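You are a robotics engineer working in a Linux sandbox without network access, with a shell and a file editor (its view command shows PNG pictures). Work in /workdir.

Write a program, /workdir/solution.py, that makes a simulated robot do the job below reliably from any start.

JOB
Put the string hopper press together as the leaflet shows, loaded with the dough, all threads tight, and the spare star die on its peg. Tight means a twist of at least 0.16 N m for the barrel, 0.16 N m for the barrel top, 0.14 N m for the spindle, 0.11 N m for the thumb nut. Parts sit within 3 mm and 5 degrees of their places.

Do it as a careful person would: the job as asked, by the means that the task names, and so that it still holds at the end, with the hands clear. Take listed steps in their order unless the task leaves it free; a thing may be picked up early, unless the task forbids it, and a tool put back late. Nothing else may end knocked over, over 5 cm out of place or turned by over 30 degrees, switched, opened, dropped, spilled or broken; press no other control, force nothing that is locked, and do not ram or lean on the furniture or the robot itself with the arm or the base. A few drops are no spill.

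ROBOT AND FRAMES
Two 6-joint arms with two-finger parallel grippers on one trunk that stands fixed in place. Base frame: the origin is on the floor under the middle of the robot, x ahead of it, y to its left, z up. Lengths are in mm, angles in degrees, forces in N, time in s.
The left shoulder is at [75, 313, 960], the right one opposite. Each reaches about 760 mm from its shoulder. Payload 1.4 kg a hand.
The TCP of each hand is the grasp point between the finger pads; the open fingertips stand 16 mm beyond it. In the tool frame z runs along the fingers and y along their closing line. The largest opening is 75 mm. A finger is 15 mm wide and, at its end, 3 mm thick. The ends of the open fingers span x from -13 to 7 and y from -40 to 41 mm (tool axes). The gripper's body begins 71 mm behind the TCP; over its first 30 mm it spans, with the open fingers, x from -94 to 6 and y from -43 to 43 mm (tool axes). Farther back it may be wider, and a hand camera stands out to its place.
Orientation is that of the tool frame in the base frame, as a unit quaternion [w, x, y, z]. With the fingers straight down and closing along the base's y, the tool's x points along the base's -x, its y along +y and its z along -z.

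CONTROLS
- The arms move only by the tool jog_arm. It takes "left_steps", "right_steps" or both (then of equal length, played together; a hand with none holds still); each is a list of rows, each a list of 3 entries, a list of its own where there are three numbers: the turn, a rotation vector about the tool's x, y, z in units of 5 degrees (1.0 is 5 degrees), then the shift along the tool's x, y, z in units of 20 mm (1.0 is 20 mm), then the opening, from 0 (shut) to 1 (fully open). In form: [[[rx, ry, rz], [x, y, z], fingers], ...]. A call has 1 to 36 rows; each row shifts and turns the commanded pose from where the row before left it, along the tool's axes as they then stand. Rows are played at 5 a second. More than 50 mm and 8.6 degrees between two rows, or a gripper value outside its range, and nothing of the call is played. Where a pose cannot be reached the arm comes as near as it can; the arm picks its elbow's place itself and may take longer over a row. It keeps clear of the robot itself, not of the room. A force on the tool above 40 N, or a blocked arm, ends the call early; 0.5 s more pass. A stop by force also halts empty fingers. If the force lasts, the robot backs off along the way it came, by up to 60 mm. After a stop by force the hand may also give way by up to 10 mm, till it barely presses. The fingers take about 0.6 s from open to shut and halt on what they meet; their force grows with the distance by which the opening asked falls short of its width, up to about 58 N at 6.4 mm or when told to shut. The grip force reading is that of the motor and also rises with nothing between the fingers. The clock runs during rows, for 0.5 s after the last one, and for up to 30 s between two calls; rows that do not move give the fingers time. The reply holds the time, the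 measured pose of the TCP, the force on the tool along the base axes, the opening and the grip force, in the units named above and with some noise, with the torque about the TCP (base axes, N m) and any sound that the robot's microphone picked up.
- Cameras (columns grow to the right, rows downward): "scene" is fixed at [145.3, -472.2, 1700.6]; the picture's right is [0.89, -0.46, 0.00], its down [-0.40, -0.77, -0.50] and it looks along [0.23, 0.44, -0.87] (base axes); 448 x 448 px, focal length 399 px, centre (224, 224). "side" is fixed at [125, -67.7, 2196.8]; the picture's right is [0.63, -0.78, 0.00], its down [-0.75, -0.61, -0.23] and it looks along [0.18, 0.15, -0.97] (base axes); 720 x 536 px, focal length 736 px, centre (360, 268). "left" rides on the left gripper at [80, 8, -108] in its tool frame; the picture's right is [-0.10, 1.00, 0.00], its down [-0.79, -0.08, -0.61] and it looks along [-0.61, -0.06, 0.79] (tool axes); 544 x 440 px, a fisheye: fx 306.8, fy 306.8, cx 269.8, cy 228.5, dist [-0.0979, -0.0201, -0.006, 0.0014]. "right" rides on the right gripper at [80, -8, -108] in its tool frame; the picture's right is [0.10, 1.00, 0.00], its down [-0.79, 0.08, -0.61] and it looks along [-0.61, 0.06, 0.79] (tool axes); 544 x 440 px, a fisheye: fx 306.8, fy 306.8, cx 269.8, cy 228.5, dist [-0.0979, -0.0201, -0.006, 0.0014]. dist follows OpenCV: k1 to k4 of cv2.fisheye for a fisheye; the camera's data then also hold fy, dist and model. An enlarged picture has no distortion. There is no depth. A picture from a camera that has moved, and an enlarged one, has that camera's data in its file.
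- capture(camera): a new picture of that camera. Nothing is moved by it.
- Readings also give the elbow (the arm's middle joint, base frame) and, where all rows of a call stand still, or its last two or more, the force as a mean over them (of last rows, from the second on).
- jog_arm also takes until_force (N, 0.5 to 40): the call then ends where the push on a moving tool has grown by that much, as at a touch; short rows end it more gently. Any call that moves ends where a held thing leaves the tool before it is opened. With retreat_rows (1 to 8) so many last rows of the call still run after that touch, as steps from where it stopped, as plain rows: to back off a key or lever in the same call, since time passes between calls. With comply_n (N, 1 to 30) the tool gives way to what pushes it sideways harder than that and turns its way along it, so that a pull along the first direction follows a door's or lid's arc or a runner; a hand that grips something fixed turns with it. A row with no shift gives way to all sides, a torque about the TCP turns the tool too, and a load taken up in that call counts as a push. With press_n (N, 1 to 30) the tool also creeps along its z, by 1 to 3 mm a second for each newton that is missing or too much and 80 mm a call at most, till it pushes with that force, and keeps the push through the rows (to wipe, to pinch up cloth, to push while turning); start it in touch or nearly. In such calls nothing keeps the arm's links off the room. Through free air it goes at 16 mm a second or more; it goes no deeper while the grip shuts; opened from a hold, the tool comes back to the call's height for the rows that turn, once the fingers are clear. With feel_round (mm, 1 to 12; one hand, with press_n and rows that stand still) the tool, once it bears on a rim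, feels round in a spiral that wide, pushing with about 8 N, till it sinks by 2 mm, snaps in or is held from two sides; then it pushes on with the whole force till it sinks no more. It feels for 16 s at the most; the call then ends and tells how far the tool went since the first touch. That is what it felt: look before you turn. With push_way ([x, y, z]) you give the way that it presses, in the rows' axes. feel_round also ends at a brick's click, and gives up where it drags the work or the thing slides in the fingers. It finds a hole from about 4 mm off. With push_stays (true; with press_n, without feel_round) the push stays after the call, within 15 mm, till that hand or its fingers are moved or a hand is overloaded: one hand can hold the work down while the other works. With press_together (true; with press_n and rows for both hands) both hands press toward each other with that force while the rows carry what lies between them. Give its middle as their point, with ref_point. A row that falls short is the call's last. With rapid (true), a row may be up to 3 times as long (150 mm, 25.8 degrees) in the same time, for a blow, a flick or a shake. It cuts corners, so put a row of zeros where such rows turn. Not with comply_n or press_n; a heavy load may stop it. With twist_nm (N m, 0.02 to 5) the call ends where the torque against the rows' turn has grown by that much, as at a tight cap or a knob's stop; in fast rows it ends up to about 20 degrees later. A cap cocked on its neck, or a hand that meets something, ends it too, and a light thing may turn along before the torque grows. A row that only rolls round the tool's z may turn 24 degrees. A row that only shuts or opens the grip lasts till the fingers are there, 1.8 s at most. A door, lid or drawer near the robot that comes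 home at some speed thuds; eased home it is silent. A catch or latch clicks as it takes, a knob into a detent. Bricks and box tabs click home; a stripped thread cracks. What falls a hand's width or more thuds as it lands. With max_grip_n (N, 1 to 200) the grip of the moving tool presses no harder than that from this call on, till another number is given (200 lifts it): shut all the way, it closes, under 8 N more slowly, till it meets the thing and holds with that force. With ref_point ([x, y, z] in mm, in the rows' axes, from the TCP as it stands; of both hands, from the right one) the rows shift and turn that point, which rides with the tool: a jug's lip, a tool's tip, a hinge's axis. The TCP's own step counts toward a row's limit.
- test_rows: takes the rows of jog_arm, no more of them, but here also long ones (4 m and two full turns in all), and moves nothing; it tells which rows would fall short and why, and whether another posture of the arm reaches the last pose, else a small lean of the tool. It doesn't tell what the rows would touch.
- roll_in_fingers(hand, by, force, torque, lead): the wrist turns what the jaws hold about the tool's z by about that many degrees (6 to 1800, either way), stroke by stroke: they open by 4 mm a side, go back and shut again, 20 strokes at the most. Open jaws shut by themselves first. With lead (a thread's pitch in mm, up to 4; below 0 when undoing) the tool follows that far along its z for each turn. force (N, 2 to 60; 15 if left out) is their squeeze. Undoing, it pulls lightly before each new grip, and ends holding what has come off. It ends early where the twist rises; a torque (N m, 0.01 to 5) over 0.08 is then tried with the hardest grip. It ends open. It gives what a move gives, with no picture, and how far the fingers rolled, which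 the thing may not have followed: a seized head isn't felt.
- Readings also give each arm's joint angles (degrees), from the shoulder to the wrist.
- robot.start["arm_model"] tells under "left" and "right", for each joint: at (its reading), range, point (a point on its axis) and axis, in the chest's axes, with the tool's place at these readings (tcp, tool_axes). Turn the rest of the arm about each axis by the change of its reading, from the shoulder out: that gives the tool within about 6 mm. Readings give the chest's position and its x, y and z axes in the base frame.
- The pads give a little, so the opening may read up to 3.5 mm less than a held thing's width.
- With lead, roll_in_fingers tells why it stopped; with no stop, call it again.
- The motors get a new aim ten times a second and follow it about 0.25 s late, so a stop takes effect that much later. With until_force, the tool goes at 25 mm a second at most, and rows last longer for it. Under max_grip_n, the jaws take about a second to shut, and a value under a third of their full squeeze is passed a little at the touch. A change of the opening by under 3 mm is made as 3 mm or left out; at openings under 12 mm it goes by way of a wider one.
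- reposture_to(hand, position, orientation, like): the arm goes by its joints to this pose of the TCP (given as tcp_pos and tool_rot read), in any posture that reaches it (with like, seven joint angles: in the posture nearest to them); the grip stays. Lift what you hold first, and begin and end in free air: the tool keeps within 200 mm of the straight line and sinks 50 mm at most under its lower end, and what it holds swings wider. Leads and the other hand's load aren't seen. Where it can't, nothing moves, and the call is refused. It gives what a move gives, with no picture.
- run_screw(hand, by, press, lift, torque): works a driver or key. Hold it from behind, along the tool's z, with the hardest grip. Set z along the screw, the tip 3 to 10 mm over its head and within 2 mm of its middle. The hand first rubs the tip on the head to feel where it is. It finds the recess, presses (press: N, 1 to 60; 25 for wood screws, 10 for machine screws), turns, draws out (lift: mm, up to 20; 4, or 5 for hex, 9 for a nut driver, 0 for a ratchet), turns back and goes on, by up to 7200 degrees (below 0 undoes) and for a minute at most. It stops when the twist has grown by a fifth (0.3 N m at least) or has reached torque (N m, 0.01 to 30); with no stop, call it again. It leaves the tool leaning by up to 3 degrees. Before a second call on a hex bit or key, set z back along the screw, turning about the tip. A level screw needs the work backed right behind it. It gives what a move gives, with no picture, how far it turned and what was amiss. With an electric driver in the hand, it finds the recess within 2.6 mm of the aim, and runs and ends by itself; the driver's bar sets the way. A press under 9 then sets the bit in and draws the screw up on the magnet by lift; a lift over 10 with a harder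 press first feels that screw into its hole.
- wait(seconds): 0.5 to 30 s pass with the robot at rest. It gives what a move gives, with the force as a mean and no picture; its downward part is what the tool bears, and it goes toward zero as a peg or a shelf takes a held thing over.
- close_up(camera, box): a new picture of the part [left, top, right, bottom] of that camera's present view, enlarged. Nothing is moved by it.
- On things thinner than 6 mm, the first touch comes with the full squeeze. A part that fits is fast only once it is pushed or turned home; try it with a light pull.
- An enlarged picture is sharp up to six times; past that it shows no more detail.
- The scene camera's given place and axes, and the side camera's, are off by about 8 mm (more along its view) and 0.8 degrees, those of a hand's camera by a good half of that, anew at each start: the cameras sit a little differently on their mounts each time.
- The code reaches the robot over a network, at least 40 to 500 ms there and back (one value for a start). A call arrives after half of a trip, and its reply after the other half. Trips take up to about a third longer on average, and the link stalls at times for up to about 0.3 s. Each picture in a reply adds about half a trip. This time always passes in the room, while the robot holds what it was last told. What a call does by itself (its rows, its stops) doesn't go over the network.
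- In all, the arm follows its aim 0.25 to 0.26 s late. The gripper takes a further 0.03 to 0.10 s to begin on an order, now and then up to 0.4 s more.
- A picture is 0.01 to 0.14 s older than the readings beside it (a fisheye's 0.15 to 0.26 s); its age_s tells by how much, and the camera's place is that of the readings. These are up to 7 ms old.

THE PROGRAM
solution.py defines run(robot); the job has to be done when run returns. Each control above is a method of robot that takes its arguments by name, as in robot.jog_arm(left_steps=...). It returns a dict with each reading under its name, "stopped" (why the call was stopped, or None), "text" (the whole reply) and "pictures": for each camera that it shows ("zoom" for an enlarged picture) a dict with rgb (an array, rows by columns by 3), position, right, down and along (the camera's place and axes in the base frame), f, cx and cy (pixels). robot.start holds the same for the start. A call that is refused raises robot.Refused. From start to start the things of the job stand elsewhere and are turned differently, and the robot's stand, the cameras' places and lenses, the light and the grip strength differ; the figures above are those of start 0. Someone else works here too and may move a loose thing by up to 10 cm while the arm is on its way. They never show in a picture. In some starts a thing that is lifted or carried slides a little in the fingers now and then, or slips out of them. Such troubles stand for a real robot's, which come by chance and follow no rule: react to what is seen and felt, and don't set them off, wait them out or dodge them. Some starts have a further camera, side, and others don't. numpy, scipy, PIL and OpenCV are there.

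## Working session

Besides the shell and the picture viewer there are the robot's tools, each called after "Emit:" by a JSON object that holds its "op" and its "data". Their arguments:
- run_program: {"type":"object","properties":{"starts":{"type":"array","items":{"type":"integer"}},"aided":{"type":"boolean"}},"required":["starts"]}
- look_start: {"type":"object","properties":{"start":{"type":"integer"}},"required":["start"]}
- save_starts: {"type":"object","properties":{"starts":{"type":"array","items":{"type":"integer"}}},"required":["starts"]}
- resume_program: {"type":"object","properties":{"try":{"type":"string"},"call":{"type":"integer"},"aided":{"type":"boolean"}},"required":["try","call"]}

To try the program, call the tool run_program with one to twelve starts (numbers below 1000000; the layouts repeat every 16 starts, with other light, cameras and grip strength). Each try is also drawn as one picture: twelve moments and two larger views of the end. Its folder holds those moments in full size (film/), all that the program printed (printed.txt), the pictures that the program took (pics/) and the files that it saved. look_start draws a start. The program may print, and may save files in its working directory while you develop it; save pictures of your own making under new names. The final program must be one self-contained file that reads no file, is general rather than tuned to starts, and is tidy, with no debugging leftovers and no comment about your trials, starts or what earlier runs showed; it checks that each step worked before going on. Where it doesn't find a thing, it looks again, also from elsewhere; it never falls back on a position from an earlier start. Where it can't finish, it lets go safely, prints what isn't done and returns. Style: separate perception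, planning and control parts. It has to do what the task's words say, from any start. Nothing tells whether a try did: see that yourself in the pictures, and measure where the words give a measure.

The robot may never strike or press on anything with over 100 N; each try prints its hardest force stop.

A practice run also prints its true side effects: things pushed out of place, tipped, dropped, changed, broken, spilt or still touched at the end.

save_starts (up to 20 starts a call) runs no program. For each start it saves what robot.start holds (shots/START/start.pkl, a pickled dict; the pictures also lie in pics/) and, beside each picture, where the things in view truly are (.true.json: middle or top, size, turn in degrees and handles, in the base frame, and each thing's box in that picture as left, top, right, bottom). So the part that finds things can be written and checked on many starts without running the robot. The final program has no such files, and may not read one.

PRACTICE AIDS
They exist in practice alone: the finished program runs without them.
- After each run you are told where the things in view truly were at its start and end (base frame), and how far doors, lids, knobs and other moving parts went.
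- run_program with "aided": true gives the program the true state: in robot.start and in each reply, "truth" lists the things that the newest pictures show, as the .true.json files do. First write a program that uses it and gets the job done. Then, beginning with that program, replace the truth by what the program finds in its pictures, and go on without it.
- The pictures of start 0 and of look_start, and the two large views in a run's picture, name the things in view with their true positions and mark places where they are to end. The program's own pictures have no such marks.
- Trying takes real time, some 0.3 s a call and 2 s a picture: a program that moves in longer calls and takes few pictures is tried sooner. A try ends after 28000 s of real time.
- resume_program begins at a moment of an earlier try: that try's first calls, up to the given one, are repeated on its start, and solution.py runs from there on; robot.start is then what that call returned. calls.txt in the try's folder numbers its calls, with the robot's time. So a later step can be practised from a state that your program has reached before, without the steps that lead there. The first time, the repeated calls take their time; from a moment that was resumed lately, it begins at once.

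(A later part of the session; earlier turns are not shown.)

```bash
cd /workdir; cat src/36_world.py; 
```

```text
# How a part may slip in the fingers: by how much it drops, and by how much it pivots.
SLIPS = [(drop, pivot) for pivot in (0, -9, 9, -18, 18) for drop in (0, 7, -7)]


class World:
    """What is known of the table: the press so far, the loose parts, and the bare top."""

    CELL = 5.0

    def __init__(self, reckoner):
        self.reckoner = reckoner
        self.fitted = {}        # the parts in the press, with their poses in the stand's frame
        self.loose = {}         # the other parts, with their poses,
        self.trust = {}         # how sure these are,
        self.sightings = []     # all places where one seemed to be,
        self.refuted = []       # and those where it turned out not to be
        self.homes = {}         # where each part was first taken from
        self.tried = []         # the places and bearings at which a hand has tried the present part
        axes = [np.arange(low, high, self.CELL) for low, high in WORK_AREA]
        self.cells = np.stack(np.meshgrid(*axes, indexing="ij"), -1)
        self.bare = np.zeros(self.cells.shape[:2], bool)

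    @property
    def stand(self):
        return self.reckoner.stand

    @property
    def table(self):
        return self.reckoner.table

    def press(self, without=None, doubted=None):
        """The press as it stands. A doubted part hides what is behind it, but shows no edges."""
        return Group([*STAND.shapes, *(Group(kind.shapes, frame, blank=kind is doubted)
                                       for kind, frame in self.fitted.items()
                                       if kind is not without)], self.stand)

    def others(self, without=None):
        return [waiting(kind, frame) for kind, frame in self.loose.items() if kind is not without]

    def obstacles(self, without=None):
        return [*([] if without is STAND else [self.press(without)]), *self.others(without)]

    def map_bare_table(self, view):
        points = np.c_[self.cells.reshape(-1, 2), np.full(self.bare.size, self.table)]
        green = pick_pixels(view.colour("green"), view.project(points))[:, 0] > 0.6
        steep = unit(view.eye - points)[:, 2] > 0.5
        self.bare |= (green & steep & view.shows(points)).reshape(self.bare.shape)

    def fix_hand(self, arm, view, doubted=None, slide=4.0, guess=None):
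        """Finds the hand's pose against the press from a picture of it. Tells if that worked.

        If the press does not look as expected, it may have slid or turned on the table.
        """
        state, guess = (arm.side, arm.joints, arm.play), self.stand if guess is None else guess

        def fit(start, slide, doubt=False):
            press = self.press(doubted=doubted)
            spread = self.reckoner.sight_model(*state)[1]
            if doubt:
                press.pose, spread = start, spread + np.diag([64, 64, 0, 0, 0, 25])
            return fit_edges(view, press, spread, self.others(), slide, 20 if doubt else 14, start)

        seen = best = fit(self.stand, slide)
        for turn, slide in ((0, 4), (0, 20), (-12, 10), (12, 10), (-24, 10), (24, 10)):
            if best.support < 0.82:
                other = fit(nudged(guess, np.r_[0, 0, 0, UP * turn]), slide, doubt=True)
                best = max(best, other, key=lambda fit: fit.support)
        if best.support > max(seen.support + 0.08, 0.7):
            self.reckoner.allow_for(*state, best.pose)
            seen = fit(best.pose, 0)
        if seen.support > 0.7:
            self.reckoner.take_in(*state, seen)
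            arm.place_view(view)
        return seen.support > 0.7

    def fix_part(self, view, kind, slide=10.0):
        """Finds a loose part's exact pose from a close picture. Tells if it is there."""
        expected = waiting(kind, self.loose[kind])
        rocking = 0.4 if expected.pose[2, 2] == 1 else 4
        turning = 5 if kind.period > 90 or has_fallen(expected.pose) else 0.01
        spread = (slide, slide, 0.6 * slide, rocking, rocking, turning)
        seen = fit_in_depth(view, expected, spread, self.obstacles(kind), slide, 0.85)
        # From close by, the spindle's polished collar mirrors its surroundings.
        coloured = kind is SPINDLE or match_colour(view, kind, Group([], seen.pose), 2)[0] > 0.2
        there = seen.support > (0.55 if coloured else 0.8)
        if there:
            self.loose[kind] = righted(seen.pose)
        return there

    def fix_height(self, view, kind):
        """Checks how far down its thread a part has come. Tells if it stands on the axis."""
        body = Group(kind.shapes, self.stand @ self.fitted[kind])
        seen = fit_edges(view, body, (0.3, 0.3, 3, 0.3, 0.3, 0.01), [self.press(kind)], reach=14)
        level = seen.pose[2, 3] - self.table
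        if seen.support > 0.55 and abs(level - self.fitted[kind][2, 3]) > 0.8:
            self.fitted[kind][2, 3] = level - 0.3
        return seen.support > 0.55

    def find_in_seat(self, view, kind):
        """Where a part lies in or near its seat, or None; and whether it is truly seated."""
        seat = self.stand @ self.fitted[kind]
        if kind is DOUGH:
            return None, self.holds_dough(view)
        spread = (1.5, 1.5, 3, 2, 2, 5 if kind is HANDLE else 0.01)
        body, press = Group(kind.shapes, seat), [self.press(kind)]
        seen = fit_edges(view, body, spread, press, reach=20)
        if seen.support < 0.55:
            seen = fit_in_depth(view, body, (10, 10, 6, 8, 8, spread[5]), press, 15, 0.85)
        if seen.support < 0.55:
            return None, False
        miss, sight = difference(seen.pose, seat), unit(seat[:3, 3] - view.eye)
        return seen.pose, (norm(np.cross(sight, miss[:3])) < 1.8 and abs(sight @ miss[:3]) < 4
                           and norm(miss[3:5]) < kind.rocking)

    def holds_dough(self, view):
        """Whether the dough's top shows deep in the barrel, with bare wall above it."""
        top, shares = DOUGH.seat[2] + DOUGH.height, []
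        for radius, level in ((12, top), (22, top + 9)):
            points = apply(self.stand, [radius * heading(a) + UP * level for a in range(0, 360, 10)])
            points = points[view.shows(points) & ~self.press(DOUGH).hides(points, view.eye)]
            if len(points) < 4:
                return False
            shares.append(pick_pixels(view.colour("pale"), view.project(points)).mean())
        return shares[0] > 0.5 > shares[1]

    def fix_square(self, view):
        """Finds how the spindle's square is turned, by the bearing of its level edges."""
        frame = fit_edges(view, Group(SPINDLE.shapes[:1], self.stand @ self.fitted[SPINDLE]),
                          (2, 2, 2, 0.3, 0.3, 0.01), slide=3, reach=10).pose
        square, stud = (view.silhouette(Group([disc(*size)], frame))
                        for size in ((6, 71.5, 79), (3.8, 79.5, 95)))
        pixels = np.argwhere(square > stud)[:, ::-1].astype(float)
        slopes = np.stack([(view.sample(pixels + step, 1.4) - view.sample(pixels - step, 1.4)).sum(1)
                           for step in np.eye(2)], 1)
        here, along = (view.on_level(pixels + step, frame[2, 3] + 76)
                       for step in (0, unit(slopes[:, ::-1] * (1, -1))))
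        bearings = bearing((along - here).T)
        # Upright edges look like level ones that run along the line of sight.
        across = np.abs(wrap(bearings - bearing(frame[:3, 3] - view.eye), 180)) > 30
        weights = np.linalg.norm(slopes, axis=1) * across
        yaw = max(np.arange(0, 90, 0.5),
                  key=lambda yaw: weights @ np.exp(-(wrap(bearings - yaw, 90) / 3.5) ** 2))
        self.fitted[SPINDLE] = upright(*SPINDLE.seat, yaw - yaw_of(self.stand))

    def find_stand(self, *views):
        """Searches pictures for the stand. Returns the pose that it seems to have, or None."""
        for view in views:
            score, frame = search_stand(view, replace(STAND, shapes=self.press().shapes), self.table)
            if score > 0.45:
                return frame
        return None

    def find_parts(self, view, upset=None):
        """Searches a picture for all loose parts, of which one may have fallen over."""
        for old in self.sightings:
            if norm(old.middle - view.eye) < 480 and view.shows(around(old.middle, 30)).all():
                old.score *= 0.7
        for kind in (kind for kind in PARTS if kind not in self.fitted):
            for score, frame in search(view, kind, self.table, kind is upset):
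                far = ramp(norm(frame[:3, 3] - view.eye), 430, 750)
                new = Sighting(kind, righted(frame), score * (1 - 0.6 * far))
                new.score *= 0.6 ** sum(map(new.repeats, self.refuted))
                same = [new, *filter(new.repeats, self.sightings)]
                self.sightings = [other for other in self.sightings if other not in same]
                self.sightings.append(max(same, key=lambda other: other.score))
        self.weigh_sightings()

    def examine(self, view, kind, upset=None):
        """Searches an enlarged picture of where a part seems to be, which bears that out or not."""
        score, frame = max([(0, None), *search(view, kind, self.table, kind is upset)],
                           key=lambda item: item[0])
        if score > SURE:
            self.sightings = [other for other in self.sightings if other.kind is not kind]
            self.sightings.append(Sighting(kind, righted(frame), score))
        else:
            self.refute(kind)
        self.weigh_sightings()

    def weigh_sightings(self):
        self.sightings = [other for other in self.sightings if other.score > 0.2
                          and self.press().distance([other.middle])[0] > 0.6 * min(other.kind.radius, 15)]
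        chosen = best_reading(self.sightings)
        self.loose = {sighting.kind: sighting.pose for sighting in chosen}
        self.trust = {sighting.kind: sighting.score for sighting in chosen}

    def knows(self, kind):
        return kind in self.loose and self.trust[kind] > SURE

    def refute(self, kind):
        """A part is not where it was thought to be."""
        self.refuted.append(Sighting(kind, self.loose.pop(kind)))
        self.sightings = [other for other in self.sightings if not other.repeats(self.refuted[-1])]

    def remove(self, kind):
        """A part has been taken from the table. Returns where it was."""
        taken = Sighting(kind, self.loose.pop(kind))
        self.sightings = [other for other in self.sightings if not other.excludes(taken)]
        self.homes.setdefault(kind, footing(kind, taken.pose))
        return taken.pose

    def level_places(self, kind):
        """Places on the trays that are known to be level, since parts have stood there."""
        return [place for other, place in self.homes.items()
                if not other.holder and (other is kind or other.rest == TRAY_FLOOR)]

    def unseat(self, kind, place):
        """A part is not in its seat: it is higher on its thread, lies near by, or is gone."""
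        seat = self.fitted.pop(kind)
        if place is not None:
            miss = difference(place, self.stand @ seat)
            if kind.pitch and norm(miss[:2]) < 3 and norm(miss[3:5]) < 6:
                self.fitted[kind] = shifted(seat, UP * miss[2])
            else:
                self.restore(kind, righted(place))

    def restore(self, kind, frame):
        """A part has been set down on the table."""
        self.loose[kind], self.trust[kind] = frame, 1.0
        self.sightings.append(Sighting(kind, frame))


def fit_camera_mount(arm, view):
    """Corrects the camera's place on the hand by where it shows the fingers. Tells if it could."""
    hand, view.screens = view.screens[0], []
    about_camera = carry_twist(view.eye, hand.position)
    spread = about_camera @ np.diag([3, 3, 3, 0.3, 0.3, 0.3]) ** 2 @ about_camera.T
    seen = fit_in_depth(view, hand, spread, (), 12, 0.92)
    if seen.support > 0.8:
        arm.mount = inverse(seen.pose) @ view.pose
    arm.place_view(view)
    return seen.support > 0.8


def fit_hold(arm, view, obstacles=()):
    """Finds how the part sits in the fingers, also after it has slid. Tells if it could."""
    shapes, tip = view.screens.pop().shapes, apply(arm.tool, FINGERTIP)

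    def fit(frame, spread, slide, reach):
        axes = carry_twist(tip, frame[:3, 3]) @ np.kron(np.eye(2), arm.tool[:3, :3])
        covariance = axes @ np.diag(np.square(spread)) @ axes.T
        return fit_edges(view, Group(shapes, frame), covariance, obstacles, slide, reach)

    def merit(seen):
        return seen.support - 0.004 * norm(difference(seen.pose, expected))

    expected = arm.tool @ arm.first_hold
    seen = best = fit(expected, (1.5, 1, 1.5, 1, 2, 2), 3, 14)
    for drop, pivot in SLIPS:
        if merit(best) < 0.85:
            start = turned(shifted(expected, -UP * drop), pivot * arm.tool[:3, 1], tip)
            best = max(best, fit(start, (4, 1.5, 4, 1.5, 5, 2), 6, 20), key=merit)
    if merit(best) > merit(seen) + 0.05:
        seen = fit(best.pose, (4, 1.5, 4, 1.5, 5, 2), 0, 10)
        arm.first_hold = inverse(arm.tool) @ seen.pose
    if seen.support > 0.45:
        arm.hold = inverse(arm.tool) @ seen.pose
    arm.place_view(view)
    return seen.support > 0.45


def righted(frame):
    """The pose set quite upright if it leans no more than may be a fault of the fit."""
    return upright(*frame[:3, 3], yaw_of(frame)) if norm(lean_of(frame)) < 5 else frame


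def around(point, radius):
    """Points that span a ball, for a picture to take in."""
    return point + radius * np.vstack([np.eye(3), -np.eye(3)])
```

```bash
cd /workdir; cat src/40_plan.py; 
```

```text
# ======================================================================
# Planning: postures, grasps and paths
# ======================================================================

STRAIGHT_ELBOW, BENT_ELBOW, STEADY_ELBOW = 20.0, 50.0, 75.0
TILTS = range(-30, 50, 5)
TRAVEL_ROOM = 30.0
LONGEST_STROKE = 150.0
RISE = 15.0         # how far over its mouth a part is brought before it is lined up


def hand_pose(tip, yaw, tilt):
    """The tool's pose with the fingertips at a point, tilted from down toward the bearing yaw."""
    axes = rotation((0, 0, yaw)) @ rotation((0, 180 - tilt, 0))
    return pose(tip - axes @ FINGERTIP, axes)


def hand_yaw(tool):
    return bearing(tool[:3, 1]) - 90


def hand_tilt(tool):
    return np.degrees(np.arctan2(tool[:3, 2] @ heading(hand_yaw(tool)), -tool[2, 2]))


def backed(tool, distance):
    """The tool's pose drawn back along its fingers."""
    return shifted(tool, -distance * tool[:3, 2])


def outward(arm, point):
    return bearing(point - arm.foot)


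def reach(arm, tool, near=None, margin=3.0):
    """Joint angles for a pose of the tool that keep a margin to the limits, or None."""
    low, high = arm.chain.low + margin, arm.chain.high - margin
    low[2] = max(low[2], STRAIGHT_ELBOW + 2 * margin)
    if near is None:
        swing = np.sign(arm.chain.axes[0, 2]) * outward(arm, tool[:3, 3])
        near = np.array([swing, 35, 85, 50, 90, 0.0])
    return solve_joints(arm.forward, tool, near, low, high)


def clearance(world, arm, joints, gap, without=None, tips=True):
    """The least room between the arm with its load and the things on the table."""
    tool, _, places, _ = arm.forward(joints)
    balls = hand_balls(5 * round(gap / 5))
    balls = balls if tips else balls[balls[:, 2] < 4]
    points = np.vstack([apply(tool, balls[:, :3]), np.linspace(places[2], places[4], 5)])
    radii = np.r_[balls[:, 3], [45] * 5]
    if arm.held and tips:
        corners = np.vstack(Group(arm.held.shapes, tool @ arm.hold).hulls())[::2]
        points, radii = np.vstack([points, corners]), np.r_[radii, np.zeros(len(corners))]
    room = min((points[:, 2] - radii).min() - world.table - TRAY_FLOOR, 60)
    for body in world.obstacles(without):
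        near = np.linalg.norm(points[:, :2] - body.position[:2], axis=1) - radii < 130 + room
        if near.any():
            room = min(room, (body.distance(points[near]) - radii[near]).min())
    return room


def straight_path(arm, goal, step=15.0, whole=True):
    """Joint angles that take the hand along a straight line to a pose, or as far as it can go."""
    start, joints, path = arm.tool, arm.joints, []
    twist = difference(goal, start)
    count = 1 + int(max(norm(twist[:3]) / step, norm(twist[3:]) / 8))
    for share in np.arange(1, count + 1) / count:
        joints = reach(arm, nudged(start, share * twist), joints, margin=0.5)
        if joints is None and (whole or not path):
            raise Trouble("a pose is out of reach")
        if joints is None:
            break
        path.append(joints)
    return path


def raised(arm, joints, height):
    """The posture with the hand lifted to a height, and drawn in if it must be."""
    tool = arm.forward(joints)[0]
    inward = -heading(outward(arm, tool[:3, 3]))
    for drawn in range(0, 200, 20):
        lifted = shifted(tool, UP * max(height - tool[2, 3], 0) + inward * drawn)
        posture = reach(arm, lifted, joints)
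        if posture is not None:
            return posture
    return joints


def free_path(world, arm, goal):
    """Joint angles that lead to the goal posture over the things on the table.

    Near its two ends, which may lie close to something, the path needs less room.
    """
    gap = max(arm.gap, arm.asked_gap)
    ends = np.array([arm.forward(joints)[0][:3, 3] for joints in (arm.joints, goal)])
    rooms = np.array([clearance(world, arm, joints, gap) - 2 for joints in (arm.joints, goal)])

    def spare_room(joints):
        aside = np.linalg.norm(arm.forward(joints)[0][:2, 3] - ends[:, :2], axis=1)
        return clearance(world, arm, joints, gap) - min(TRAVEL_ROOM, *(rooms + 0.6 * aside))

    best = (-np.inf, [goal])
    for height in np.r_[0, np.arange(ends[:, 2].min() + 25, world.table + 380, 25)]:
        path = [raised(arm, arm.joints, height), raised(arm, goal, height), goal] if height else [goal]
        spare = np.inf
        for a, b in zip([arm.joints, *path], path):
            for joints in np.linspace(a, b, 3 + int(np.abs(b - a).max() / 2.5))[1:-1]:
                if spare > best[0]:
                    spare = min(spare, spare_room(joints))
        if spare >= 0:
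            return path
        best = max(best, (spare, path), key=lambda item: item[0])
    if best[0] < 12 - TRAVEL_ROOM:
        raise Trouble("there is no free way for the arm")
    return best[1]


def vantage(world, arm, point, distance, turn=0.0, tilt=10.0, roll=0.0, below=10.0):
    """A posture in which the camera sees a point from a distance, clear of the fingertips."""
    eye = arm.mount[:3, 3]
    sight = rotation((0, below, 0)) @ unit(FINGERTIP - eye)
    for more in range(0, 45, 5):
        for share in (1.0, 0.6):
            tool = hand_pose(np.zeros(3), outward(arm, point) + turn * share, tilt + more)
            tool = tool @ pose(turn=(roll * share, 0, 0))
            tool = shifted(tool, point - apply(tool, eye + sight * distance))
            joints = reach(arm, tool, margin=5)
            if joints is not None and clearance(world, arm, joints, FULL_GAP) > 40:
                return joints
    return None


def rate_posture(world, arm, tip, yaw, tilt, gap, rise, without=None):
    """What it costs to work at a point with this hand pose, coming from rise mm above.

    At the press, where no part is left out, the fine work wants the elbow bent further.
    """
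    joints = reach(arm, hand_pose(tip, yaw, tilt), margin=6)
    above = joints if joints is None else reach(arm, hand_pose(tip + UP * rise, yaw, tilt), joints, 4)
    if above is None:
        return np.inf
    room = clearance(world, arm, joints, gap, without, tips=False)
    stretch = max(BENT_ELBOW - min(joints[2], above[2]), 0)
    stretch += 0.5 * max(STEADY_ELBOW - joints[2], 0) * (without is None)
    return np.inf if room < 3 else 1.5 * max(14 - room, 0) + 0.5 * stretch


def best_yaw(world, arm, tip, yaws, *posture):
    """The cheapest of some bearings (cost, yaw) for the hand, its posture's cost included.

    Bearings that have been tried at this place cost more.
    """
    tried = np.array([yaw for place, yaw in world.tried if norm((place - tip)[:2]) < 20])
    best = (np.inf, None)
    for cost, yaw in sorted(yaws):
        cost += 8 * np.exp(-(wrap(tried - yaw) / 20) ** 2).sum()
        if cost < best[0]:
            best = min(best, (cost + rate_posture(world, arm, tip, yaw, *posture), yaw),
                       key=lambda item: item[0])
    return best


def rate_yaws(arm, point, yaws=None):
    """These bearings, or all, each with a cost for turning the hand from straight out."""
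    straight = outward(arm, point)
    yaws = straight + np.arange(-105, 106, 15) if yaws is None else yaws
    return [(0.08 * abs(wrap(yaw - straight)), yaw) for yaw in yaws]


def grip_on(kind, frame):
    return kind.waist if has_fallen(frame) else kind.grip


def hover_height(kind, grip):
    """How far from its grip the hand waits before it comes down on a part."""
    return kind.radius + 25 if grip is kind.waist else max(kind.height - grip.height + 15, 28)


def lean_toward(frame, yaw):
    """How far a part leans toward a bearing. The hand's tilt must grow by that to right it."""
    return np.degrees(np.arctan2(frame[:3, 2] @ heading(yaw), frame[2, 2]))


def crosswise(kind, frame):
    """The bearing that the hand must have, or have reversed, to grip a part; None if any does."""
    if kind is HANDLE:
        return yaw_of(frame)
    return bearing(frame[:3, 2]) if abs(frame[2, 2]) < 0.99 else None


def grasp_pose(kind, frame, yaw, tilt):
    """The tool's pose for gripping a loose part, from about this bearing."""
    across = crosswise(kind, frame)
    yaw = yaw if across is None else yaw + wrap(across - yaw, 180)
    if has_fallen(frame):
        return backed(hand_pose(apply(frame, UP * kind.waist.height), yaw, tilt), -7)
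    height = kind.grip.height_at(tilt + lean_toward(frame, yaw))
    return hand_pose(apply(frame, UP * height), yaw, tilt)


def stances(arm, kind, frame):
    """The ways to face a loose part: bearings with their costs, and its lean toward them."""
    point, across = frame[:3, 3], crosswise(kind, frame)
    if across is None:
        return [(rate_yaws(arm, point), lean) for lean in ((-180, 180) if has_fallen(frame) else (0,))]
    return [(rate_yaws(arm, point, [yaw]), lean_toward(frame, yaw)) for yaw in (across, across + 180)]


def rate_grasp(world, arm, kind, yaws, tilt):
    """The cheapest of some bearings for gripping a loose part with this tilt, after its cost."""
    frame = world.loose[kind]
    grip, tip = grip_on(kind, frame), apply(grasp_pose(kind, frame, yaws[0][1], tilt), FINGERTIP)
    return best_yaw(world, arm, tip, yaws, tilt, grip.opening, hover_height(kind, grip), kind)


def plan_seating(world, arm, kind, tilt):
    """The cost and the bearing of the hand for bringing a part to its seat."""
    tip = apply(world.stand, (*kind.seat[:2], kind.release + kind.grip.height_at(tilt)))
    if kind is HANDLE:
        square = yaw_of(world.stand @ world.fitted[SPINDLE])
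        yaws = rate_yaws(arm, tip, square + np.arange(0, 360, 90))
    elif kind.pitch:
        # The hand comes wound back, with as long a first stroke before it as it can have.
        yaws = [(0.12 * (60 - back), outward(arm, tip) + back) for back in range(60, 10, -10)]
    else:
        yaws = rate_yaws(arm, tip)
    rise = RISE + kind.mouth - kind.release
    return best_yaw(world, arm, tip, yaws, tilt, kind.grip.width + 8, rise)


def plan_grasp(world, arms, kind):
    """The arm, its bearing and its tilt for taking a part so that it can bring it to its seat.

    The spindle cannot be stood up on the tray, so the hand may bring it at a steeper tilt.
    """
    frame, steepest, best = world.loose[kind], 70 if kind is SPINDLE else 46, (np.inf, None)
    for arm in sorted(arms, key=lambda arm: norm(arm.foot - frame[:3, 3])):
        far = 0.05 * norm((arm.foot - frame[:3, 3])[:2])
        for yaws, lean in stances(arm, kind, frame):
            for tilt in sorted(TILTS, key=lambda tilt: abs(tilt + lean - kind.tilt)):
                cost = far + 0.4 * abs(tilt + lean - kind.tilt)
                if cost < best[0] and -3 < tilt + lean < steepest:
                    cost += plan_seating(world, arm, kind, tilt + lean)[0]
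                    more, yaw = rate_grasp(world, arm, kind, yaws, tilt) if cost < best[0] else (0, None)
                    best = min(best, (cost + more, (arm, yaw, tilt)), key=lambda item: item[0])
    return best[1]


def plan_righting(world, arms, kind):
    """A grasp of a fallen part, and the place, bearing and tilt for setting it down again.

    It is turned as far toward upright as the hand can. The spindle is only laid crosswise.
    """
    frame, plans = world.loose[kind], []
    lift = UP * (grip_on(kind, frame).width / 2 - 4)
    for arm in arms:
        releases = []
        for place in world.level_places(kind):
            sideways = outward(arm, place) + np.array([-90, 90]) if kind is SPINDLE else None
            for tilt in TILTS:
                cost, yaw = best_yaw(world, arm, place + lift, rate_yaws(arm, place, sideways), tilt,
                                     FULL_GAP, 35, kind)
                releases.append((cost, (place, yaw, tilt)))
        for yaws, lean in stances(arm, kind, frame):
            for tilt in TILTS:
                cost, yaw = rate_grasp(world, arm, kind, yaws, tilt)
                wanted = tilt if kind is SPINDLE else tilt + lean
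                plans += [(cost + more + abs(wanted - release[2]), (arm, yaw, tilt), release)
                          for more, release in releases]
    cost, *plan = min([(np.inf,), *plans], key=lambda item: item[0])
    if cost == np.inf:
        raise Trouble(f"the {kind.name} cannot be reached")
    return plan


def carrying_pose(arm, point, yaw):
    """The tool's pose that holds its part upright on a point, with the hand at a bearing."""
    tool = turned(arm.tool, -lean_of(arm.tool @ arm.hold), point)
    tool = turned(tool, UP * (yaw - hand_yaw(tool)), point)
    return shifted(tool, point - (tool @ arm.hold)[:3, 3])


def resting_pose(arm, place, yaw, tilt):
    """The tool's pose that sets its part on a place: upright, or else with this tilt of the hand."""
    tool = carrying_pose(arm, place, yaw) if tilt is None else hand_pose(place, yaw, tilt)
    return shifted(tool, place - footing(arm.held, tool @ arm.hold))


def stroke_range(world, arm, tool):
    """How far the hand can turn either way about the press's axis from this pose."""
    axis, limits = world.stand[:3, 3], []
    straight = wrap(outward(arm, axis) - hand_yaw(tool))
    for step in (-5, 5):
        angle, joints = straight, reach(arm, turned(tool, UP * straight, axis))
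        while joints is not None and abs(angle - straight) < LONGEST_STROKE:
            joints = reach(arm, turned(tool, UP * (angle + step), axis), joints, 9)
            angle += step * (joints is not None)
        limits.append(angle)
    return limits


def plan_strokes(world, arm, tip, wanted, hover):
    """The least tilt at which the hand can turn this far about a point, and its two end bearings.

    The less it is tilted, the truer the reading of the twist.
    """
    plans, straight = [(-np.inf, 0, 0, 0)], outward(arm, tip)
    for tilt in range(10, 50, 5):
        tool = hand_pose(tip, straight, tilt)
        if reach(arm, backed(tool, hover), margin=5) is not None:
            low, high = stroke_range(world, arm, tool)
            merit = min(high - low, wanted) - 1.5 * tilt
            plans.append((merit, tilt, straight + low, straight + high))
    _, tilt, low, high = max(plans)
    if high - low < 20:
        raise Trouble("the thread is out of reach")
    return tilt, low, high


def plan_drag(world, arms):
    """The shift over the bare table that brings the stand nearest to both arms."""
    x, length, width, corner = PLATE
    rim = np.array(slab(x, 0, 0, length, width, corner, 3))
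    rim = apply(world.stand, np.vstack([np.linspace(a, b, 1 + int(norm(b - a) / 10), endpoint=False)
                                        for a, b in zip(rim, np.roll(rim, -1, 0))]))[:, :2]
    cells = np.c_[world.cells.reshape(-1, 2), np.full(world.bare.size, world.table + 6)]
    under = (world.press().distance(cells) < 14).reshape(world.bare.shape)
    bare = cv2.morphologyEx((world.bare | under).astype(np.uint8), cv2.MORPH_CLOSE, np.ones((2, 2)))
    room = cv2.distanceTransform(bare, cv2.DIST_L2, 5) * world.CELL

    def room_at(shift):
        places = (rim + shift - world.cells[0, 0]) / world.CELL
        return pick_pixels(room, places[:, ::-1]).min()

    def cost(shift):
        ring = world.stand[:2, 3] + shift
        far = {side: norm(ring - arm.foot[:2]) for side, arm in arms.items()}
        return max(far["right"], far["left"] - 40, 400) + 0.05 * norm(shift)

    shifts = [np.array([dx, dy], float) for dx in range(-260, 1, 10) for dy in range(-120, 121, 10)]
    for shift in sorted(shifts, key=cost):
        if cost(shift) > cost(np.zeros(2)) - 15:
            break
        if all(room_at(shift * share) >= 8 + 10 * min(2 * share, 1) for share in np.linspace(1, 0.1, 10)):
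            return np.r_[shift, 0]
    return None
```

```bash
cd /workdir; cat src/50_arm.py; 
```

```text
# ======================================================================
# Control: one arm with its hand and camera
# ======================================================================

ROW_SHIFT, ROW_TURN, MOST_ROWS = 48.0, 8.4, 36
# The joints trail their orders: by their friction (degrees), and by their load (N m a degree).
FRICTION = np.array([0.3, 0.75, 0.6, 0.45, 0.4, 0.38])
STIFFNESS = np.array([1.4, 1.4, 1.4, 0.175, 0.175, 0.175])
SHOULDER, WRIST = 1, [3, 4]
JOINT_PACE = 6.0        # degrees a row that a joint can keep up with
JOINT_NOISE, TOOL_NOISE = 0.04, np.array([0.07, 0.07, 0.07, 0.06, 0.06, 0.06])


def tool_reading(reply, side):
    w, x, y, z = reply[f"{side}_tool_rot"]
    return pose(reply[f"{side}_tcp_pos"], Rotation.from_quat((x, y, z, w)).as_matrix())


def check(stopped):
    if stopped:
        raise Trouble(f"a move was stopped: {stopped}")


class Arm:
    """Drives an arm by joint angles as they read, and knows where that puts its hand."""

    def __init__(self, robot, side, reckoner):
        self.robot, self.side, self.reckoner = robot, side, reckoner
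        self.chain = reckoner.chains[side]
        self.lens = robot.start["pictures"][side]
        self.mount = inverse(tool_reading(robot.start, side)) @ camera_pose(self.lens)
        self.given_eye = self.mount[:3, 3]
        self.joints = self.read_joints(robot.start)
        self.order = self.joints.copy()
        self.gap = self.asked_gap = min(robot.start[f"{side}_finger_gap"], FULL_GAP)
        self.play, self.twist = np.zeros(6), 0.0
        self.held = self.grip = None            # the part in the hand, and how it is gripped
        self.first_hold = self.hold = None      # its pose in tool axes, as taken and as last seen
        self.source = None                      # the place, bearing and tilt for setting it down
        self.mishaps = 0                        # how often it has failed to go in since

    # Where the hand is

    def read_joints(self, reply):
        """The joint angles, made finer by the reading of the tool's pose."""
        joints = np.array(reply[f"{self.side}_joint angles"], float)[self.chain.used]
        tool, rates, _ = self.chain.forward(joints)
        miss = difference(tool_reading(reply, self.side), tool)
        spread = rates @ rates.T + np.diag(TOOL_NOISE / JOINT_NOISE) ** 2
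        return joints + rates.T @ np.linalg.solve(spread, miss)

    def forward(self, joints):
        return self.reckoner.forward(self.side, joints, self.play)

    @property
    def tool(self):
        return self.forward(self.joints)[0]

    @property
    def foot(self):
        return self.chain.points[0]

    def load(self):
        """The held part where it is now."""
        return Group(held_shapes(self.held, round(self.gap, 1)), self.tool @ self.hold)

    def lead(self, joints, force=(0, 0, 0)):
        """How far the orders must lead the joints to bear the held part and to exert a force."""
        levers = np.degrees(self.chain.forward(joints)[1][:3]) / 1000
        return (force + UP * (self.held.weight if self.held else 0.0)) @ levers / STIFFNESS

    @property
    def ease(self):
        """The orders under which the joints stay where they are, with no strain."""
        return self.joints + self.lead(self.joints)

    # Its camera

    def place_view(self, view):
        view.pose = self.tool @ self.mount
        view.screens = [Group(hand_shapes(self.gap), self.tool)]
        if self.held:
            view.screens.append(self.load())
        return view

    def frame(self, points):
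        """The box in the camera's picture that takes in these points, if enlarging it pays."""
        lens = View(self.lens, self.tool @ self.mount)
        size = (lens.width, lens.height)
        pixels = np.clip(lens.project(points), 0, size)
        half = max(np.ptp(pixels, axis=0).max() / 2, 45)
        middle = (pixels.min(0) + pixels.max(0)) / 2
        if half < 150 and norm(middle - lens.centre) + half < 270:
            return [int(c) for c in np.clip([middle - half, middle + half], 0, size).ravel()]
        return None

    def look(self, points=None):
        """The camera's whole picture, or an enlarged one of these points, with the arm at rest."""
        for _ in range(3):
            corners = None if points is None else self.frame(points)
            if corners:
                view = View(self.robot.close_up(camera=self.side, box=corners)["pictures"]["zoom"])
            else:
                view = View(self.robot.capture(camera=self.side)["pictures"][self.side])
            if norm(apply(self.chain.forward(self.joints)[0], self.given_eye) - view.eye) < 2.5:
                break
            self.note(self.robot.wait(seconds=0.5))
        return self.place_view(view)

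    # Its motions

    def rows_between(self, last, order):
        """The rows from one joint order to the next, each after the order that it ends at."""
        step = inverse(self.chain.forward(last)[0]) @ self.chain.forward(order)[0]
        turn, shift = rotation_vector(step), step[:3, 3]
        if norm(shift) > ROW_SHIFT or norm(turn) > ROW_TURN:
            middle = (last + order) / 2
            return self.rows_between(last, middle) + self.rows_between(middle, order)
        return [(order, [(turn / 5).tolist(), (shift / 20).tolist(), self.asked_gap / FULL_GAP])]

    def send(self, orders, rest=2, **options):
        """Plays joint orders, a row each, and then rests. Returns why it was stopped, if so."""
        orders = np.clip([*orders, *[orders[-1]] * rest], self.chain.low + 3, self.chain.high - 3)
        rows = [row for pair in zip([self.order, *orders], orders) for row in self.rows_between(*pair)]
        while rows:
            batch, rows = rows[:MOST_ROWS], rows[MOST_ROWS:]
            steps = {f"{self.side}_steps": [row for _, row in batch]}
            reply = self.robot.jog_arm(**steps, **options)
            self.order = batch[-1][0]
            self.note(reply)
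            if reply["stopped"] or "out of reach" in reply["text"]:
                self.order = self.joints.copy()
                self.renew_order()
                return reply["stopped"] or "out of reach"
        return None

    def renew_order(self):
        """Sets the robot's aim to where the arm is.

        Rows only change the aim, so it is known less well after a stop or after many of them.
        """
        order = self.ease
        tool = self.chain.forward(order)[0]
        x, y, z, w = Rotation.from_matrix(tool[:3, :3]).as_quat()
        like = np.zeros(7)
        like[self.chain.used] = order
        with suppress(self.robot.Refused):
            reply = self.robot.reposture_to(hand=self.side, position=tool[:3, 3].tolist(),
                                            orientation=[w, x, y, z], like=like.tolist())
            self.order = order
            self.note(reply)

    def note(self, reply):
        before, self.joints = self.joints, self.read_joints(reply)
        self.gap = reply[f"{self.side}_finger_gap"]
        self.twist = reply[f"{self.side}_moment"][2]
        moved = self.joints - before
        pull = np.tanh((self.order - self.ease) / 0.15)
        self.play += (pull - self.play) * ramp(np.abs(moved), 0.1, 0.4)
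        self.reckoner.note_motion(self.side, np.abs(moved).max())

    def follow(self, path, speed=35.0, turning=7.0, **options):
        """Goes through these joint angles, leading the joints by what friction holds back.

        speed and turning are the most for one row.
        """
        path = np.array([self.joints, *path])
        tools = [self.chain.forward(joints)[0] for joints in path]
        steps = np.array([difference(b, a) for a, b in zip(tools, tools[1:])])
        lengths = np.max([np.linalg.norm(steps[:, :3], axis=1) / speed,
                          np.linalg.norm(steps[:, 3:], axis=1) / turning,
                          np.abs(np.diff(path, axis=0)).max(1) / JOINT_PACE], 0) + 1e-6
        ends = np.r_[0, np.cumsum(lengths)]
        count = int(ends[-1]) + 3
        pace = np.minimum(np.minimum(np.arange(count) + 1, count - np.arange(count)), 3)
        marks = np.cumsum(pace) / pace.sum() * ends[-1]
        legs = np.diff(path, axis=0)[np.clip(np.searchsorted(ends, marks) - 1, 0, len(steps) - 1)]
        ways = np.tanh(legs / 0.4)
        stations = np.array([np.interp(marks, ends, column) for column in path.T]).T
        leads = np.array([self.lead(joints) for joints in stations])
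        return self.send(stations + leads + FRICTION * ways, **options)

    def pull(self, path, force):
        """Drags what is gripped through these joint angles; force is a first guess of the drag.

        Ends early if the thing begins to creep out of the fingers.
        """
        strain = self.lead(self.joints, force) + FRICTION * np.tanh((path[0] - self.joints) / 0.4)
        widest = self.gap
        for joints in path:
            stopped = self.send(np.linspace(self.order, joints + strain, 3)[1:], rest=1)
            widest = max(widest, self.gap)
            if stopped or self.gap < widest - 0.9:
                break
            strain = strain + 0.6 * (joints - self.joints)
        self.send(np.linspace(self.order, self.ease, 4)[1:])

    def relax(self):
        """Takes the strain off the joints, so that they stay where they are."""
        if self.gap > self.asked_gap + 2:
            self.send([self.ease], rest=0)
        else:
            self.renew_order()

    def miss(self, goal, tip):
        """The twist that brings a point of the hand (tool axes) to where the tool's goal puts it."""
        tool = self.tool
        return carry_twist(tool[:3, 3], apply(tool, tip)) @ difference(goal, tool)

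    def rates(self, tip):
        """The twist of a point of the hand (tool axes) for a degree of each joint."""
        tool, rates = self.forward(self.joints)[:2]
        return carry_twist(tool[:3, 3], apply(tool, tip)) @ rates

    def correction(self, goal, tip, across, height, lean):
        """The change of as few joints as will bring a point of the hand near enough to its goal."""
        miss, rates, change = self.miss(goal, tip), self.rates(tip), np.zeros(6)
        if norm(miss[:2]) > 5 + across or abs(miss[2]) > 4 + height or norm(miss[3:]) > lean:
            change = np.linalg.solve(rates, miss)
        elif abs(miss[2]) > height:
            change[[SHOULDER, *WRIST]] = np.linalg.solve(rates[:3, [SHOULDER, *WRIST]], miss[:3])
        elif norm(miss[:2]) > across:
            change[WRIST] = np.linalg.solve(rates[:2, WRIST], miss[:2])
        return change / max(np.abs(change).max() / JOINT_PACE, 1)

    def settle(self, goal, tip, across=0.5, height=1.5, lean=1.5, rounds=12):
        """Brings a point of the hand to its goal in small steps.

        A joint that sticks is led further each time.
        """
        extra, last = np.zeros(6), np.ones(6)
        for count in range(rounds + 1):
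            change = self.correction(goal, tip, across, height, lean)
            if count == rounds or not change.any():
                break
            way = np.sign(change) * (np.abs(change) > 0.15 * min(across, 1))
            extra, before = extra * (way == last), self.joints
            order = self.ease + change * np.abs(way) + way * (0.7 * FRICTION + extra)
            check(self.send([np.where((way == 0) & (last == 0), self.order, order)], rest=1))
            stuck = np.abs(self.joints - before) < 0.5 * np.abs(change)
            extra, last = (extra + np.maximum(0.3 * FRICTION, 0.15)) * stuck, way
        if count:
            self.relax()

    def sinking(self, tip):
        """How a point of the hand moves for a millimetre's descent by the shoulder alone, and
        the degrees which that takes."""
        way = self.rates(tip)[:3, SHOULDER]
        return way / -way[2], 1 / -way[2]

    def sink(self, depth):
        """Lowers the hand by the shoulder alone: the other joints stick, so it stays in line."""
        turn = depth * self.sinking(FINGERTIP)[1]
        first, last = self.ease, self.ease
        last[SHOULDER] += turn + np.sign(turn) * FRICTION[SHOULDER]
        return self.send(np.linspace(first, last, 2 + int(norm(last - first) / 0.25)))

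    def swing(self, tools, push=0.0, **options):
        """Goes through poses that lie a row apart, bearing down with a force."""
        path = [self.joints]
        for tool in tools:
            path.append(reach(self, tool, path[-1], margin=0.5))
            if path[-1] is None:
                raise Trouble("a pose is out of reach")
        ways = np.tanh(np.diff(path[1:], axis=0) / 0.4)
        return self.send([joints + self.lead(joints, -UP * push) + FRICTION * way
                          for joints, way in zip(path[2:], ways)], **options)

    def set_gap(self, gap, squeeze=None):
        self.asked_gap = float(np.clip(gap, 0, FULL_GAP))
        self.send([self.order], **({"max_grip_n": squeeze} if squeeze else {}))

    def close(self, grip):
        """Closes the fingers on a part. Tells if they feel it."""
        self.grip = grip
        self.set_gap(grip.width - grip.bite, grip.squeeze)
        return self.feels()

    def take_hold(self, kind, frame):
        """Notes that the fingers have closed on a part at this pose, which centres it."""
        frame = inverse(self.tool) @ frame
        axis = unit(frame[:3, 2] * (1, 0, 1))
        hold = pose(frame[:3, 3], np.c_[np.cross((0, 1, 0), axis), (0, 1, 0), axis])
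        hold[1, 3] = 0
        self.held, self.hold, self.first_hold, self.mishaps = kind, hold, hold, 0

    def feels(self):
        return self.asked_gap + 2 < self.gap < self.grip.width + 2.5
```

```bash
cd /workdir; sed -n 1,300p src/60_job.py; 
```

```text
# ======================================================================
# Control: the job
# ======================================================================

# Looks at the stand from which an arm learns its errors: distance, turn, tilt and roll.
LESSONS = ((290, 0, 10, 0), (250, 55, 5, 0), (330, 25, 30, 12), (250, -55, 5, 0),
           (330, -25, 30, -12), (220, 0, 20, 0))
# Places to look for parts from: ahead, aside of the stand's first place, and the hand's turn.
SURVEY_SPOTS = ((470, 265, 0), (470, 200, 25), (520, 320, -25), (380, 265, 0), (400, 60, 0))
# The tray on which each part is looked for first.
TRAYS = {kind: "left" if kind in (STAR_DIE, BRASS_DIE, DOUGH, TOP) else "right" for kind in PARTS}
ATTEMPTS = 10
DRAG = 11.0             # about what it takes to slide the stand
SCREW_PUSH = 2.0
LAST_STRETCH = 45.0     # the end of a thread, which is turned in small steps
FIRM_TWIST = 1.8 * max(kind.tight for kind in PARTS)


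class Job:
    def __init__(self, robot):
        self.robot = robot
        chest = pose(robot.start["chest position"])
        reckoner = Reckoner({side: Chain(robot.start["arm_model"][side], chest) for side in SIDES})
        self.arms = {side: Arm(robot, side, reckoner) for side in SIDES}
        self.world = World(reckoner)
        self.middle = 0.0       # the y of the stand as it was found, between the two trays
        self.parked = set()
        self.working = self.arms[SIDES[0]]      # the arm that has moved last

    # Getting about

    def travel(self, arm, joints):
        """Takes the arm through free air to a posture."""
        if joints is None:
            raise Trouble("a pose is out of reach")
        self.parked.discard(arm)
        self.working = arm
        arm.relax()
        check(arm.follow(free_path(self.world, arm, joints)))

    @staticmethod
    def slide(arm, goal, speed=12.0, whole=True):
        """Takes the hand straight to a pose."""
        check(arm.follow(straight_path(arm, goal, whole=whole), speed))

    def park(self, arm):
        yaw = 25 * np.sign(arm.foot[1])
        tip = arm.foot * (1, 1, 0) + 270 * heading(yaw) + UP * (self.world.table + 230)
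        if arm not in self.parked:
            self.travel(arm, reach(arm, hand_pose(tip, yaw, 10)))
            self.parked.add(arm)

    def make_room(self, arm):
        """Takes the other arm out of this one's way."""
        for other in self.arms.values():
            if other is not arm:
                self.park(other)

    def nearer_arm(self):
        return min(self.arms.values(), key=lambda arm: norm(arm.foot - self.world.stand[:3, 3]))

    def back_out(self, arm, distance=30.0):
        """Draws the open hand back along its fingers."""
        self.slide(arm, backed(arm.tool, distance), whole=False)

    # Getting to know the table

    def spot_stand(self):
        """Finds the stand roughly, in the pictures at hand or else from new places."""
        world, pictures = self.world, self.robot.start["pictures"]
        frame = world.find_stand(
            *(View(picture) for name, picture in pictures.items() if name not in SIDES),
            *(arm.place_view(View(pictures[side])) for side, arm in self.arms.items()))
        for arm in self.arms.values():
            if frame is None:
                self.travel(arm, vantage(world, arm, np.array([480, 0, world.table]), 400))
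                frame = world.find_stand(arm.look())
                self.park(arm)
        if frame is None:
            raise Trouble("the stand is not to be seen")
        world.reckoner.put_stand(frame)

    def see_press(self, arm, points, doubted=None, slide=4.0):
        """Looks at the press and corrects the hand's pose by it, searching for it if need be."""
        world = self.world
        view = arm.look(points if not arm.held else np.vstack([points, *arm.load().hulls()]))
        if arm.held and not fit_hold(arm, view, [world.press()]):
            raise Trouble(f"the {arm.held.name} is not to be seen in the hand")
        if world.fix_hand(arm, view, doubted, slide):
            return view
        view = arm.look() if view.dist is None else view
        if world.fix_hand(arm, view, doubted, slide, world.find_stand(view)):
            return view
        raise Trouble("the stand is not to be seen")

    def learn_arm(self, arm):
        """Looks at the stand from several sides, which shows the arm's and the camera's errors."""
        world, mounted, learnt = self.world, False, 0
        fingers = np.vstack([finger_cut(i, FULL_GAP, side) for i in (0, 1) for side in (-1, 1)])
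        arm.asked_gap = FULL_GAP
        self.make_room(arm)
        for distance, *stance in LESSONS:
            with suppress(Trouble):
                plate = apply(world.stand, (PLATE[0], 0, 30))
                self.travel(arm, vantage(world, arm, plate, distance, *stance))
                mounted = mounted or fit_camera_mount(arm, arm.look(apply(arm.tool, 1.2 * fingers)))
                if mounted and not learnt:
                    view = arm.look()
                    world.fix_hand(arm, view, slide=20, guess=world.find_stand(view))
                if mounted:
                    self.see_press(arm, np.vstack(world.press().hulls()), slide=8 if learnt > 2 else 20)
                    learnt += 1
        if learnt < 3:
            raise Trouble(f"the {arm.side} arm could not be measured")

    def survey(self, arm, kinds, upset=None):
        """Looks over the table from one place after another till these parts are found.

        Doubtful sightings are enlarged, as are those of a part that may have fallen over.
        """
        world, side = self.world, np.sign(arm.foot[1])
        for x, y, turn in SURVEY_SPOTS:
            point = np.array([x, self.middle + side * y, world.table])
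            joints = vantage(world, arm, point, 370, side * turn, tilt=5, below=24)
            if joints is None:
                continue
            self.travel(arm, joints)
            view = arm.look()
            world.map_bare_table(view)
            world.find_parts(view, upset)
            for kind in kinds:
                if kind in world.loose and (kind is upset or not world.knows(kind)):
                    points = around(apply(world.loose[kind], UP * kind.height / 2),
                                    max(kind.radius, kind.height / 2) + 20)
                    if view.shows(points).all() and arm.frame(points):
                        world.examine(arm.look(points), kind, upset)
            if all(map(world.knows, kinds)):
                return

    def look_round(self, arm):
        """Looks at the table before the stand, and at the tray on this arm's side."""
        world = self.world
        self.travel(arm, vantage(world, arm, world.stand[:3, 3] - (110, 0, 0), 370, 0, 0, 0, 20))
        world.map_bare_table(arm.look())
        self.survey(arm, [kind for kind in PARTS if TRAYS[kind] == arm.side])

    def prepare(self):
        self.persist("to find the stand", self.spot_stand)
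        self.middle = self.world.stand[1, 3]
        for arm in self.arms.values():
            self.persist(f"to measure the {arm.side} arm", self.learn_arm, arm)
            self.persist("to find the parts", self.look_round, arm)

    def hover_over_ring(self, arm):
        """Brings the open hand over the stand's ring. Returns its bearing and its tilt."""
        world = self.world
        for _ in range(3):
            tip = apply(world.stand, UP * STAND.grip.height)
            yaws = rate_yaws(arm, tip)
            _, yaw, tilt = min(((*best_yaw(world, arm, tip, yaws, tilt, FULL_GAP, 35), tilt)
                                for tilt in range(10, 50, 5)), key=lambda item: item[0])
            if yaw is None:
                raise Trouble("the stand cannot be reached")
            self.travel(arm, reach(arm, hand_pose(tip + UP * 30, yaw, tilt)))
            self.see_press(arm, around(tip, 70))
            if norm(apply(world.stand, UP * STAND.grip.height) - tip) < 10:
                return yaw, tilt
        raise Trouble("the stand is not where it was")

    def drag_stand(self):
        """Takes the stand by its ring and slides it over the table."""
        world, arm = self.world, self.nearer_arm()
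        arm.asked_gap = FULL_GAP
        self.make_room(arm)
        yaw, tilt = self.hover_over_ring(arm)
        shift = plan_drag(world, self.arms)
        if shift is None:
            return
        # The fingers reach round the ring a little, so that the pull wedges it between them.
        behind = -8 * heading(yaw) * (heading(yaw) @ unit(shift))
        goal = hand_pose(apply(world.stand, UP * STAND.grip.height) + behind, yaw, tilt)
        self.slide(arm, shifted(goal, UP * 6))
        arm.settle(goal, FINGERTIP, across=2, height=1.5)
        if arm.close(STAND.grip):
            grasp = inverse(arm.tool) @ world.stand
            path = straight_path(arm, shifted(arm.tool, shift), 18, whole=False)
            arm.pull(path, DRAG * unit(shift))
            world.reckoner.put_stand(arm.tool @ grasp)
        arm.set_gap(FULL_GAP)
        self.back_out(arm, 40)
        self.see_press(arm, around(apply(world.stand, UP * 40), 90), slide=8)

    def draw_stand_near(self):
        """Slides the stand toward the robot, where both hands can work on it from above."""
        with suppress(Trouble):
            for _ in range(4):
                if plan_drag(self.world, self.arms) is not None:
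                    self.persist("to slide the stand", self.drag_stand)

    # Taking a part

    def see_part(self, arm, kind, *slides):
        """Finds a loose part exactly, if it lies within one of these distances from where it was."""
        points = np.vstack(Group(kind.shapes, self.world.loose[kind]).hulls())
        for slide in slides:
            view = arm.look(np.vstack([points + slide + 3, points - slide - 3]))
            if self.world.fix_part(view, kind, slide):
                return
        self.world.refute(kind)
        raise Trouble(f"the {kind.name} is not where it was")

    def locate(self, kind):
        """Searches the table for a part, however it lies, on its own tray first."""
        for arm in sorted(self.arms.values(), key=lambda arm: arm.side != TRAYS[kind]):
            if not self.world.knows(kind):
                self.make_room(arm)
                self.survey(arm, [kind], kind)
        if kind not in self.world.loose:
            raise Trouble(f"the {kind.name} is not to be seen")

    def take(self, kind, arm, yaw, tilt):
        """Picks a part up."""
        world, grip = self.world, grip_on(kind, self.world.loose[kind])
        hover = hover_height(kind, grip)
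        world.tried.append((world.loose[kind][:3, 3], yaw))

        def grasp(above=0.0):
            return shifted(grasp_pose(kind, world.loose[kind], yaw, tilt), UP * above)

        self.make_room(arm)
        arm.asked_gap = grip.opening
        self.travel(arm, reach(arm, grasp(hover)))
        self.see_part(arm, kind, 10, 28)
        arm.settle(grasp(hover), FINGERTIP, across=3, height=8, lean=3)
        self.slide(arm, grasp(1.0))
        for _ in range(3):
            arm.settle(grasp(), FINGERTIP, across=1.3, height=grip.leeway, rounds=8)
            self.see_part(arm, kind, 3)
            miss = arm.miss(grasp(), FINGERTIP)
            if norm(miss[:2]) < 2.0 and abs(miss[2]) < grip.leeway + 0.5:
                break
        if not arm.close(grip):
            raise Trouble(f"the fingers did not close on the {kind.name}")
        frame = world.remove(kind)
        arm.take_hold(kind, frame)
        arm.source = footing(kind, frame), hand_yaw(arm.tool), tilt if has_fallen(frame) else None
        self.slide(arm, shifted(arm.tool, UP * (35 if kind.holder else 18)), whole=False)

    def put_back(self, arm):
        """Sets the held part down on the table."""
        if not arm.held:
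            return
        kind, goal = arm.held, resting_pose(arm, *arm.source)
        standing = not has_fallen(goal @ arm.hold)
        self.travel(arm, reach(arm, shifted(goal, UP * 35)))
        for level in (26, 1) if kind.holder and standing else (6, 1):
            self.slide(arm, shifted(goal, UP * level), speed=6)
            arm.settle(shifted(goal, UP * level), arm.hold[:3, 3], across=0.8, rounds=8)
        if arm.source[2] is None:
            self.world.restore(kind, righted(goal @ arm.hold))
        self.let_go(arm)

    def let_go(self, arm):
        arm.held = None
        arm.set_gap(arm.grip.width + 10)
        self.back_out(arm)

    # Bringing it to its seat

    def over_seat(self, kind, level):
        """The point over a part's seat at this height from the table."""
        return apply(self.world.stand, (*kind.seat[:2], level))

    def level(self, arm):
        """The height of the held part's underside from the table."""
        return arm.load().position[2] - self.world.table

    def bring(self, arm):
        """Carries the part to some way over its mouth. Returns the hand's bearing there."""
        world, kind = self.world, arm.held
        tilt = hand_tilt(carrying_pose(arm, arm.load().position, hand_yaw(arm.tool)))
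        for _ in range(3):
            point = self.over_seat(kind, kind.mouth + RISE)
            yaw = plan_seating(world, arm, kind, tilt)[1]
            if yaw is None:
                break
            self.travel(arm, reach(arm, carrying_pose(arm, point, yaw)))
            self.see_press(arm, around(self.over_seat(kind, kind.mouth - 20), 70))
            if norm(self.over_seat(kind, kind.mouth + RISE) - point) < 8:
                world.tried.append((point, yaw))
                return yaw
        raise Trouble(f"the {kind.name} cannot be brought to its place")

    def line_up(self, arm, yaw, mouth, above=4.0, falling=False):
        """Holds the part so that sinking, or falling, takes it to a mouth. Tells if it is so."""
        kind = arm.held

        def goal(level):
```

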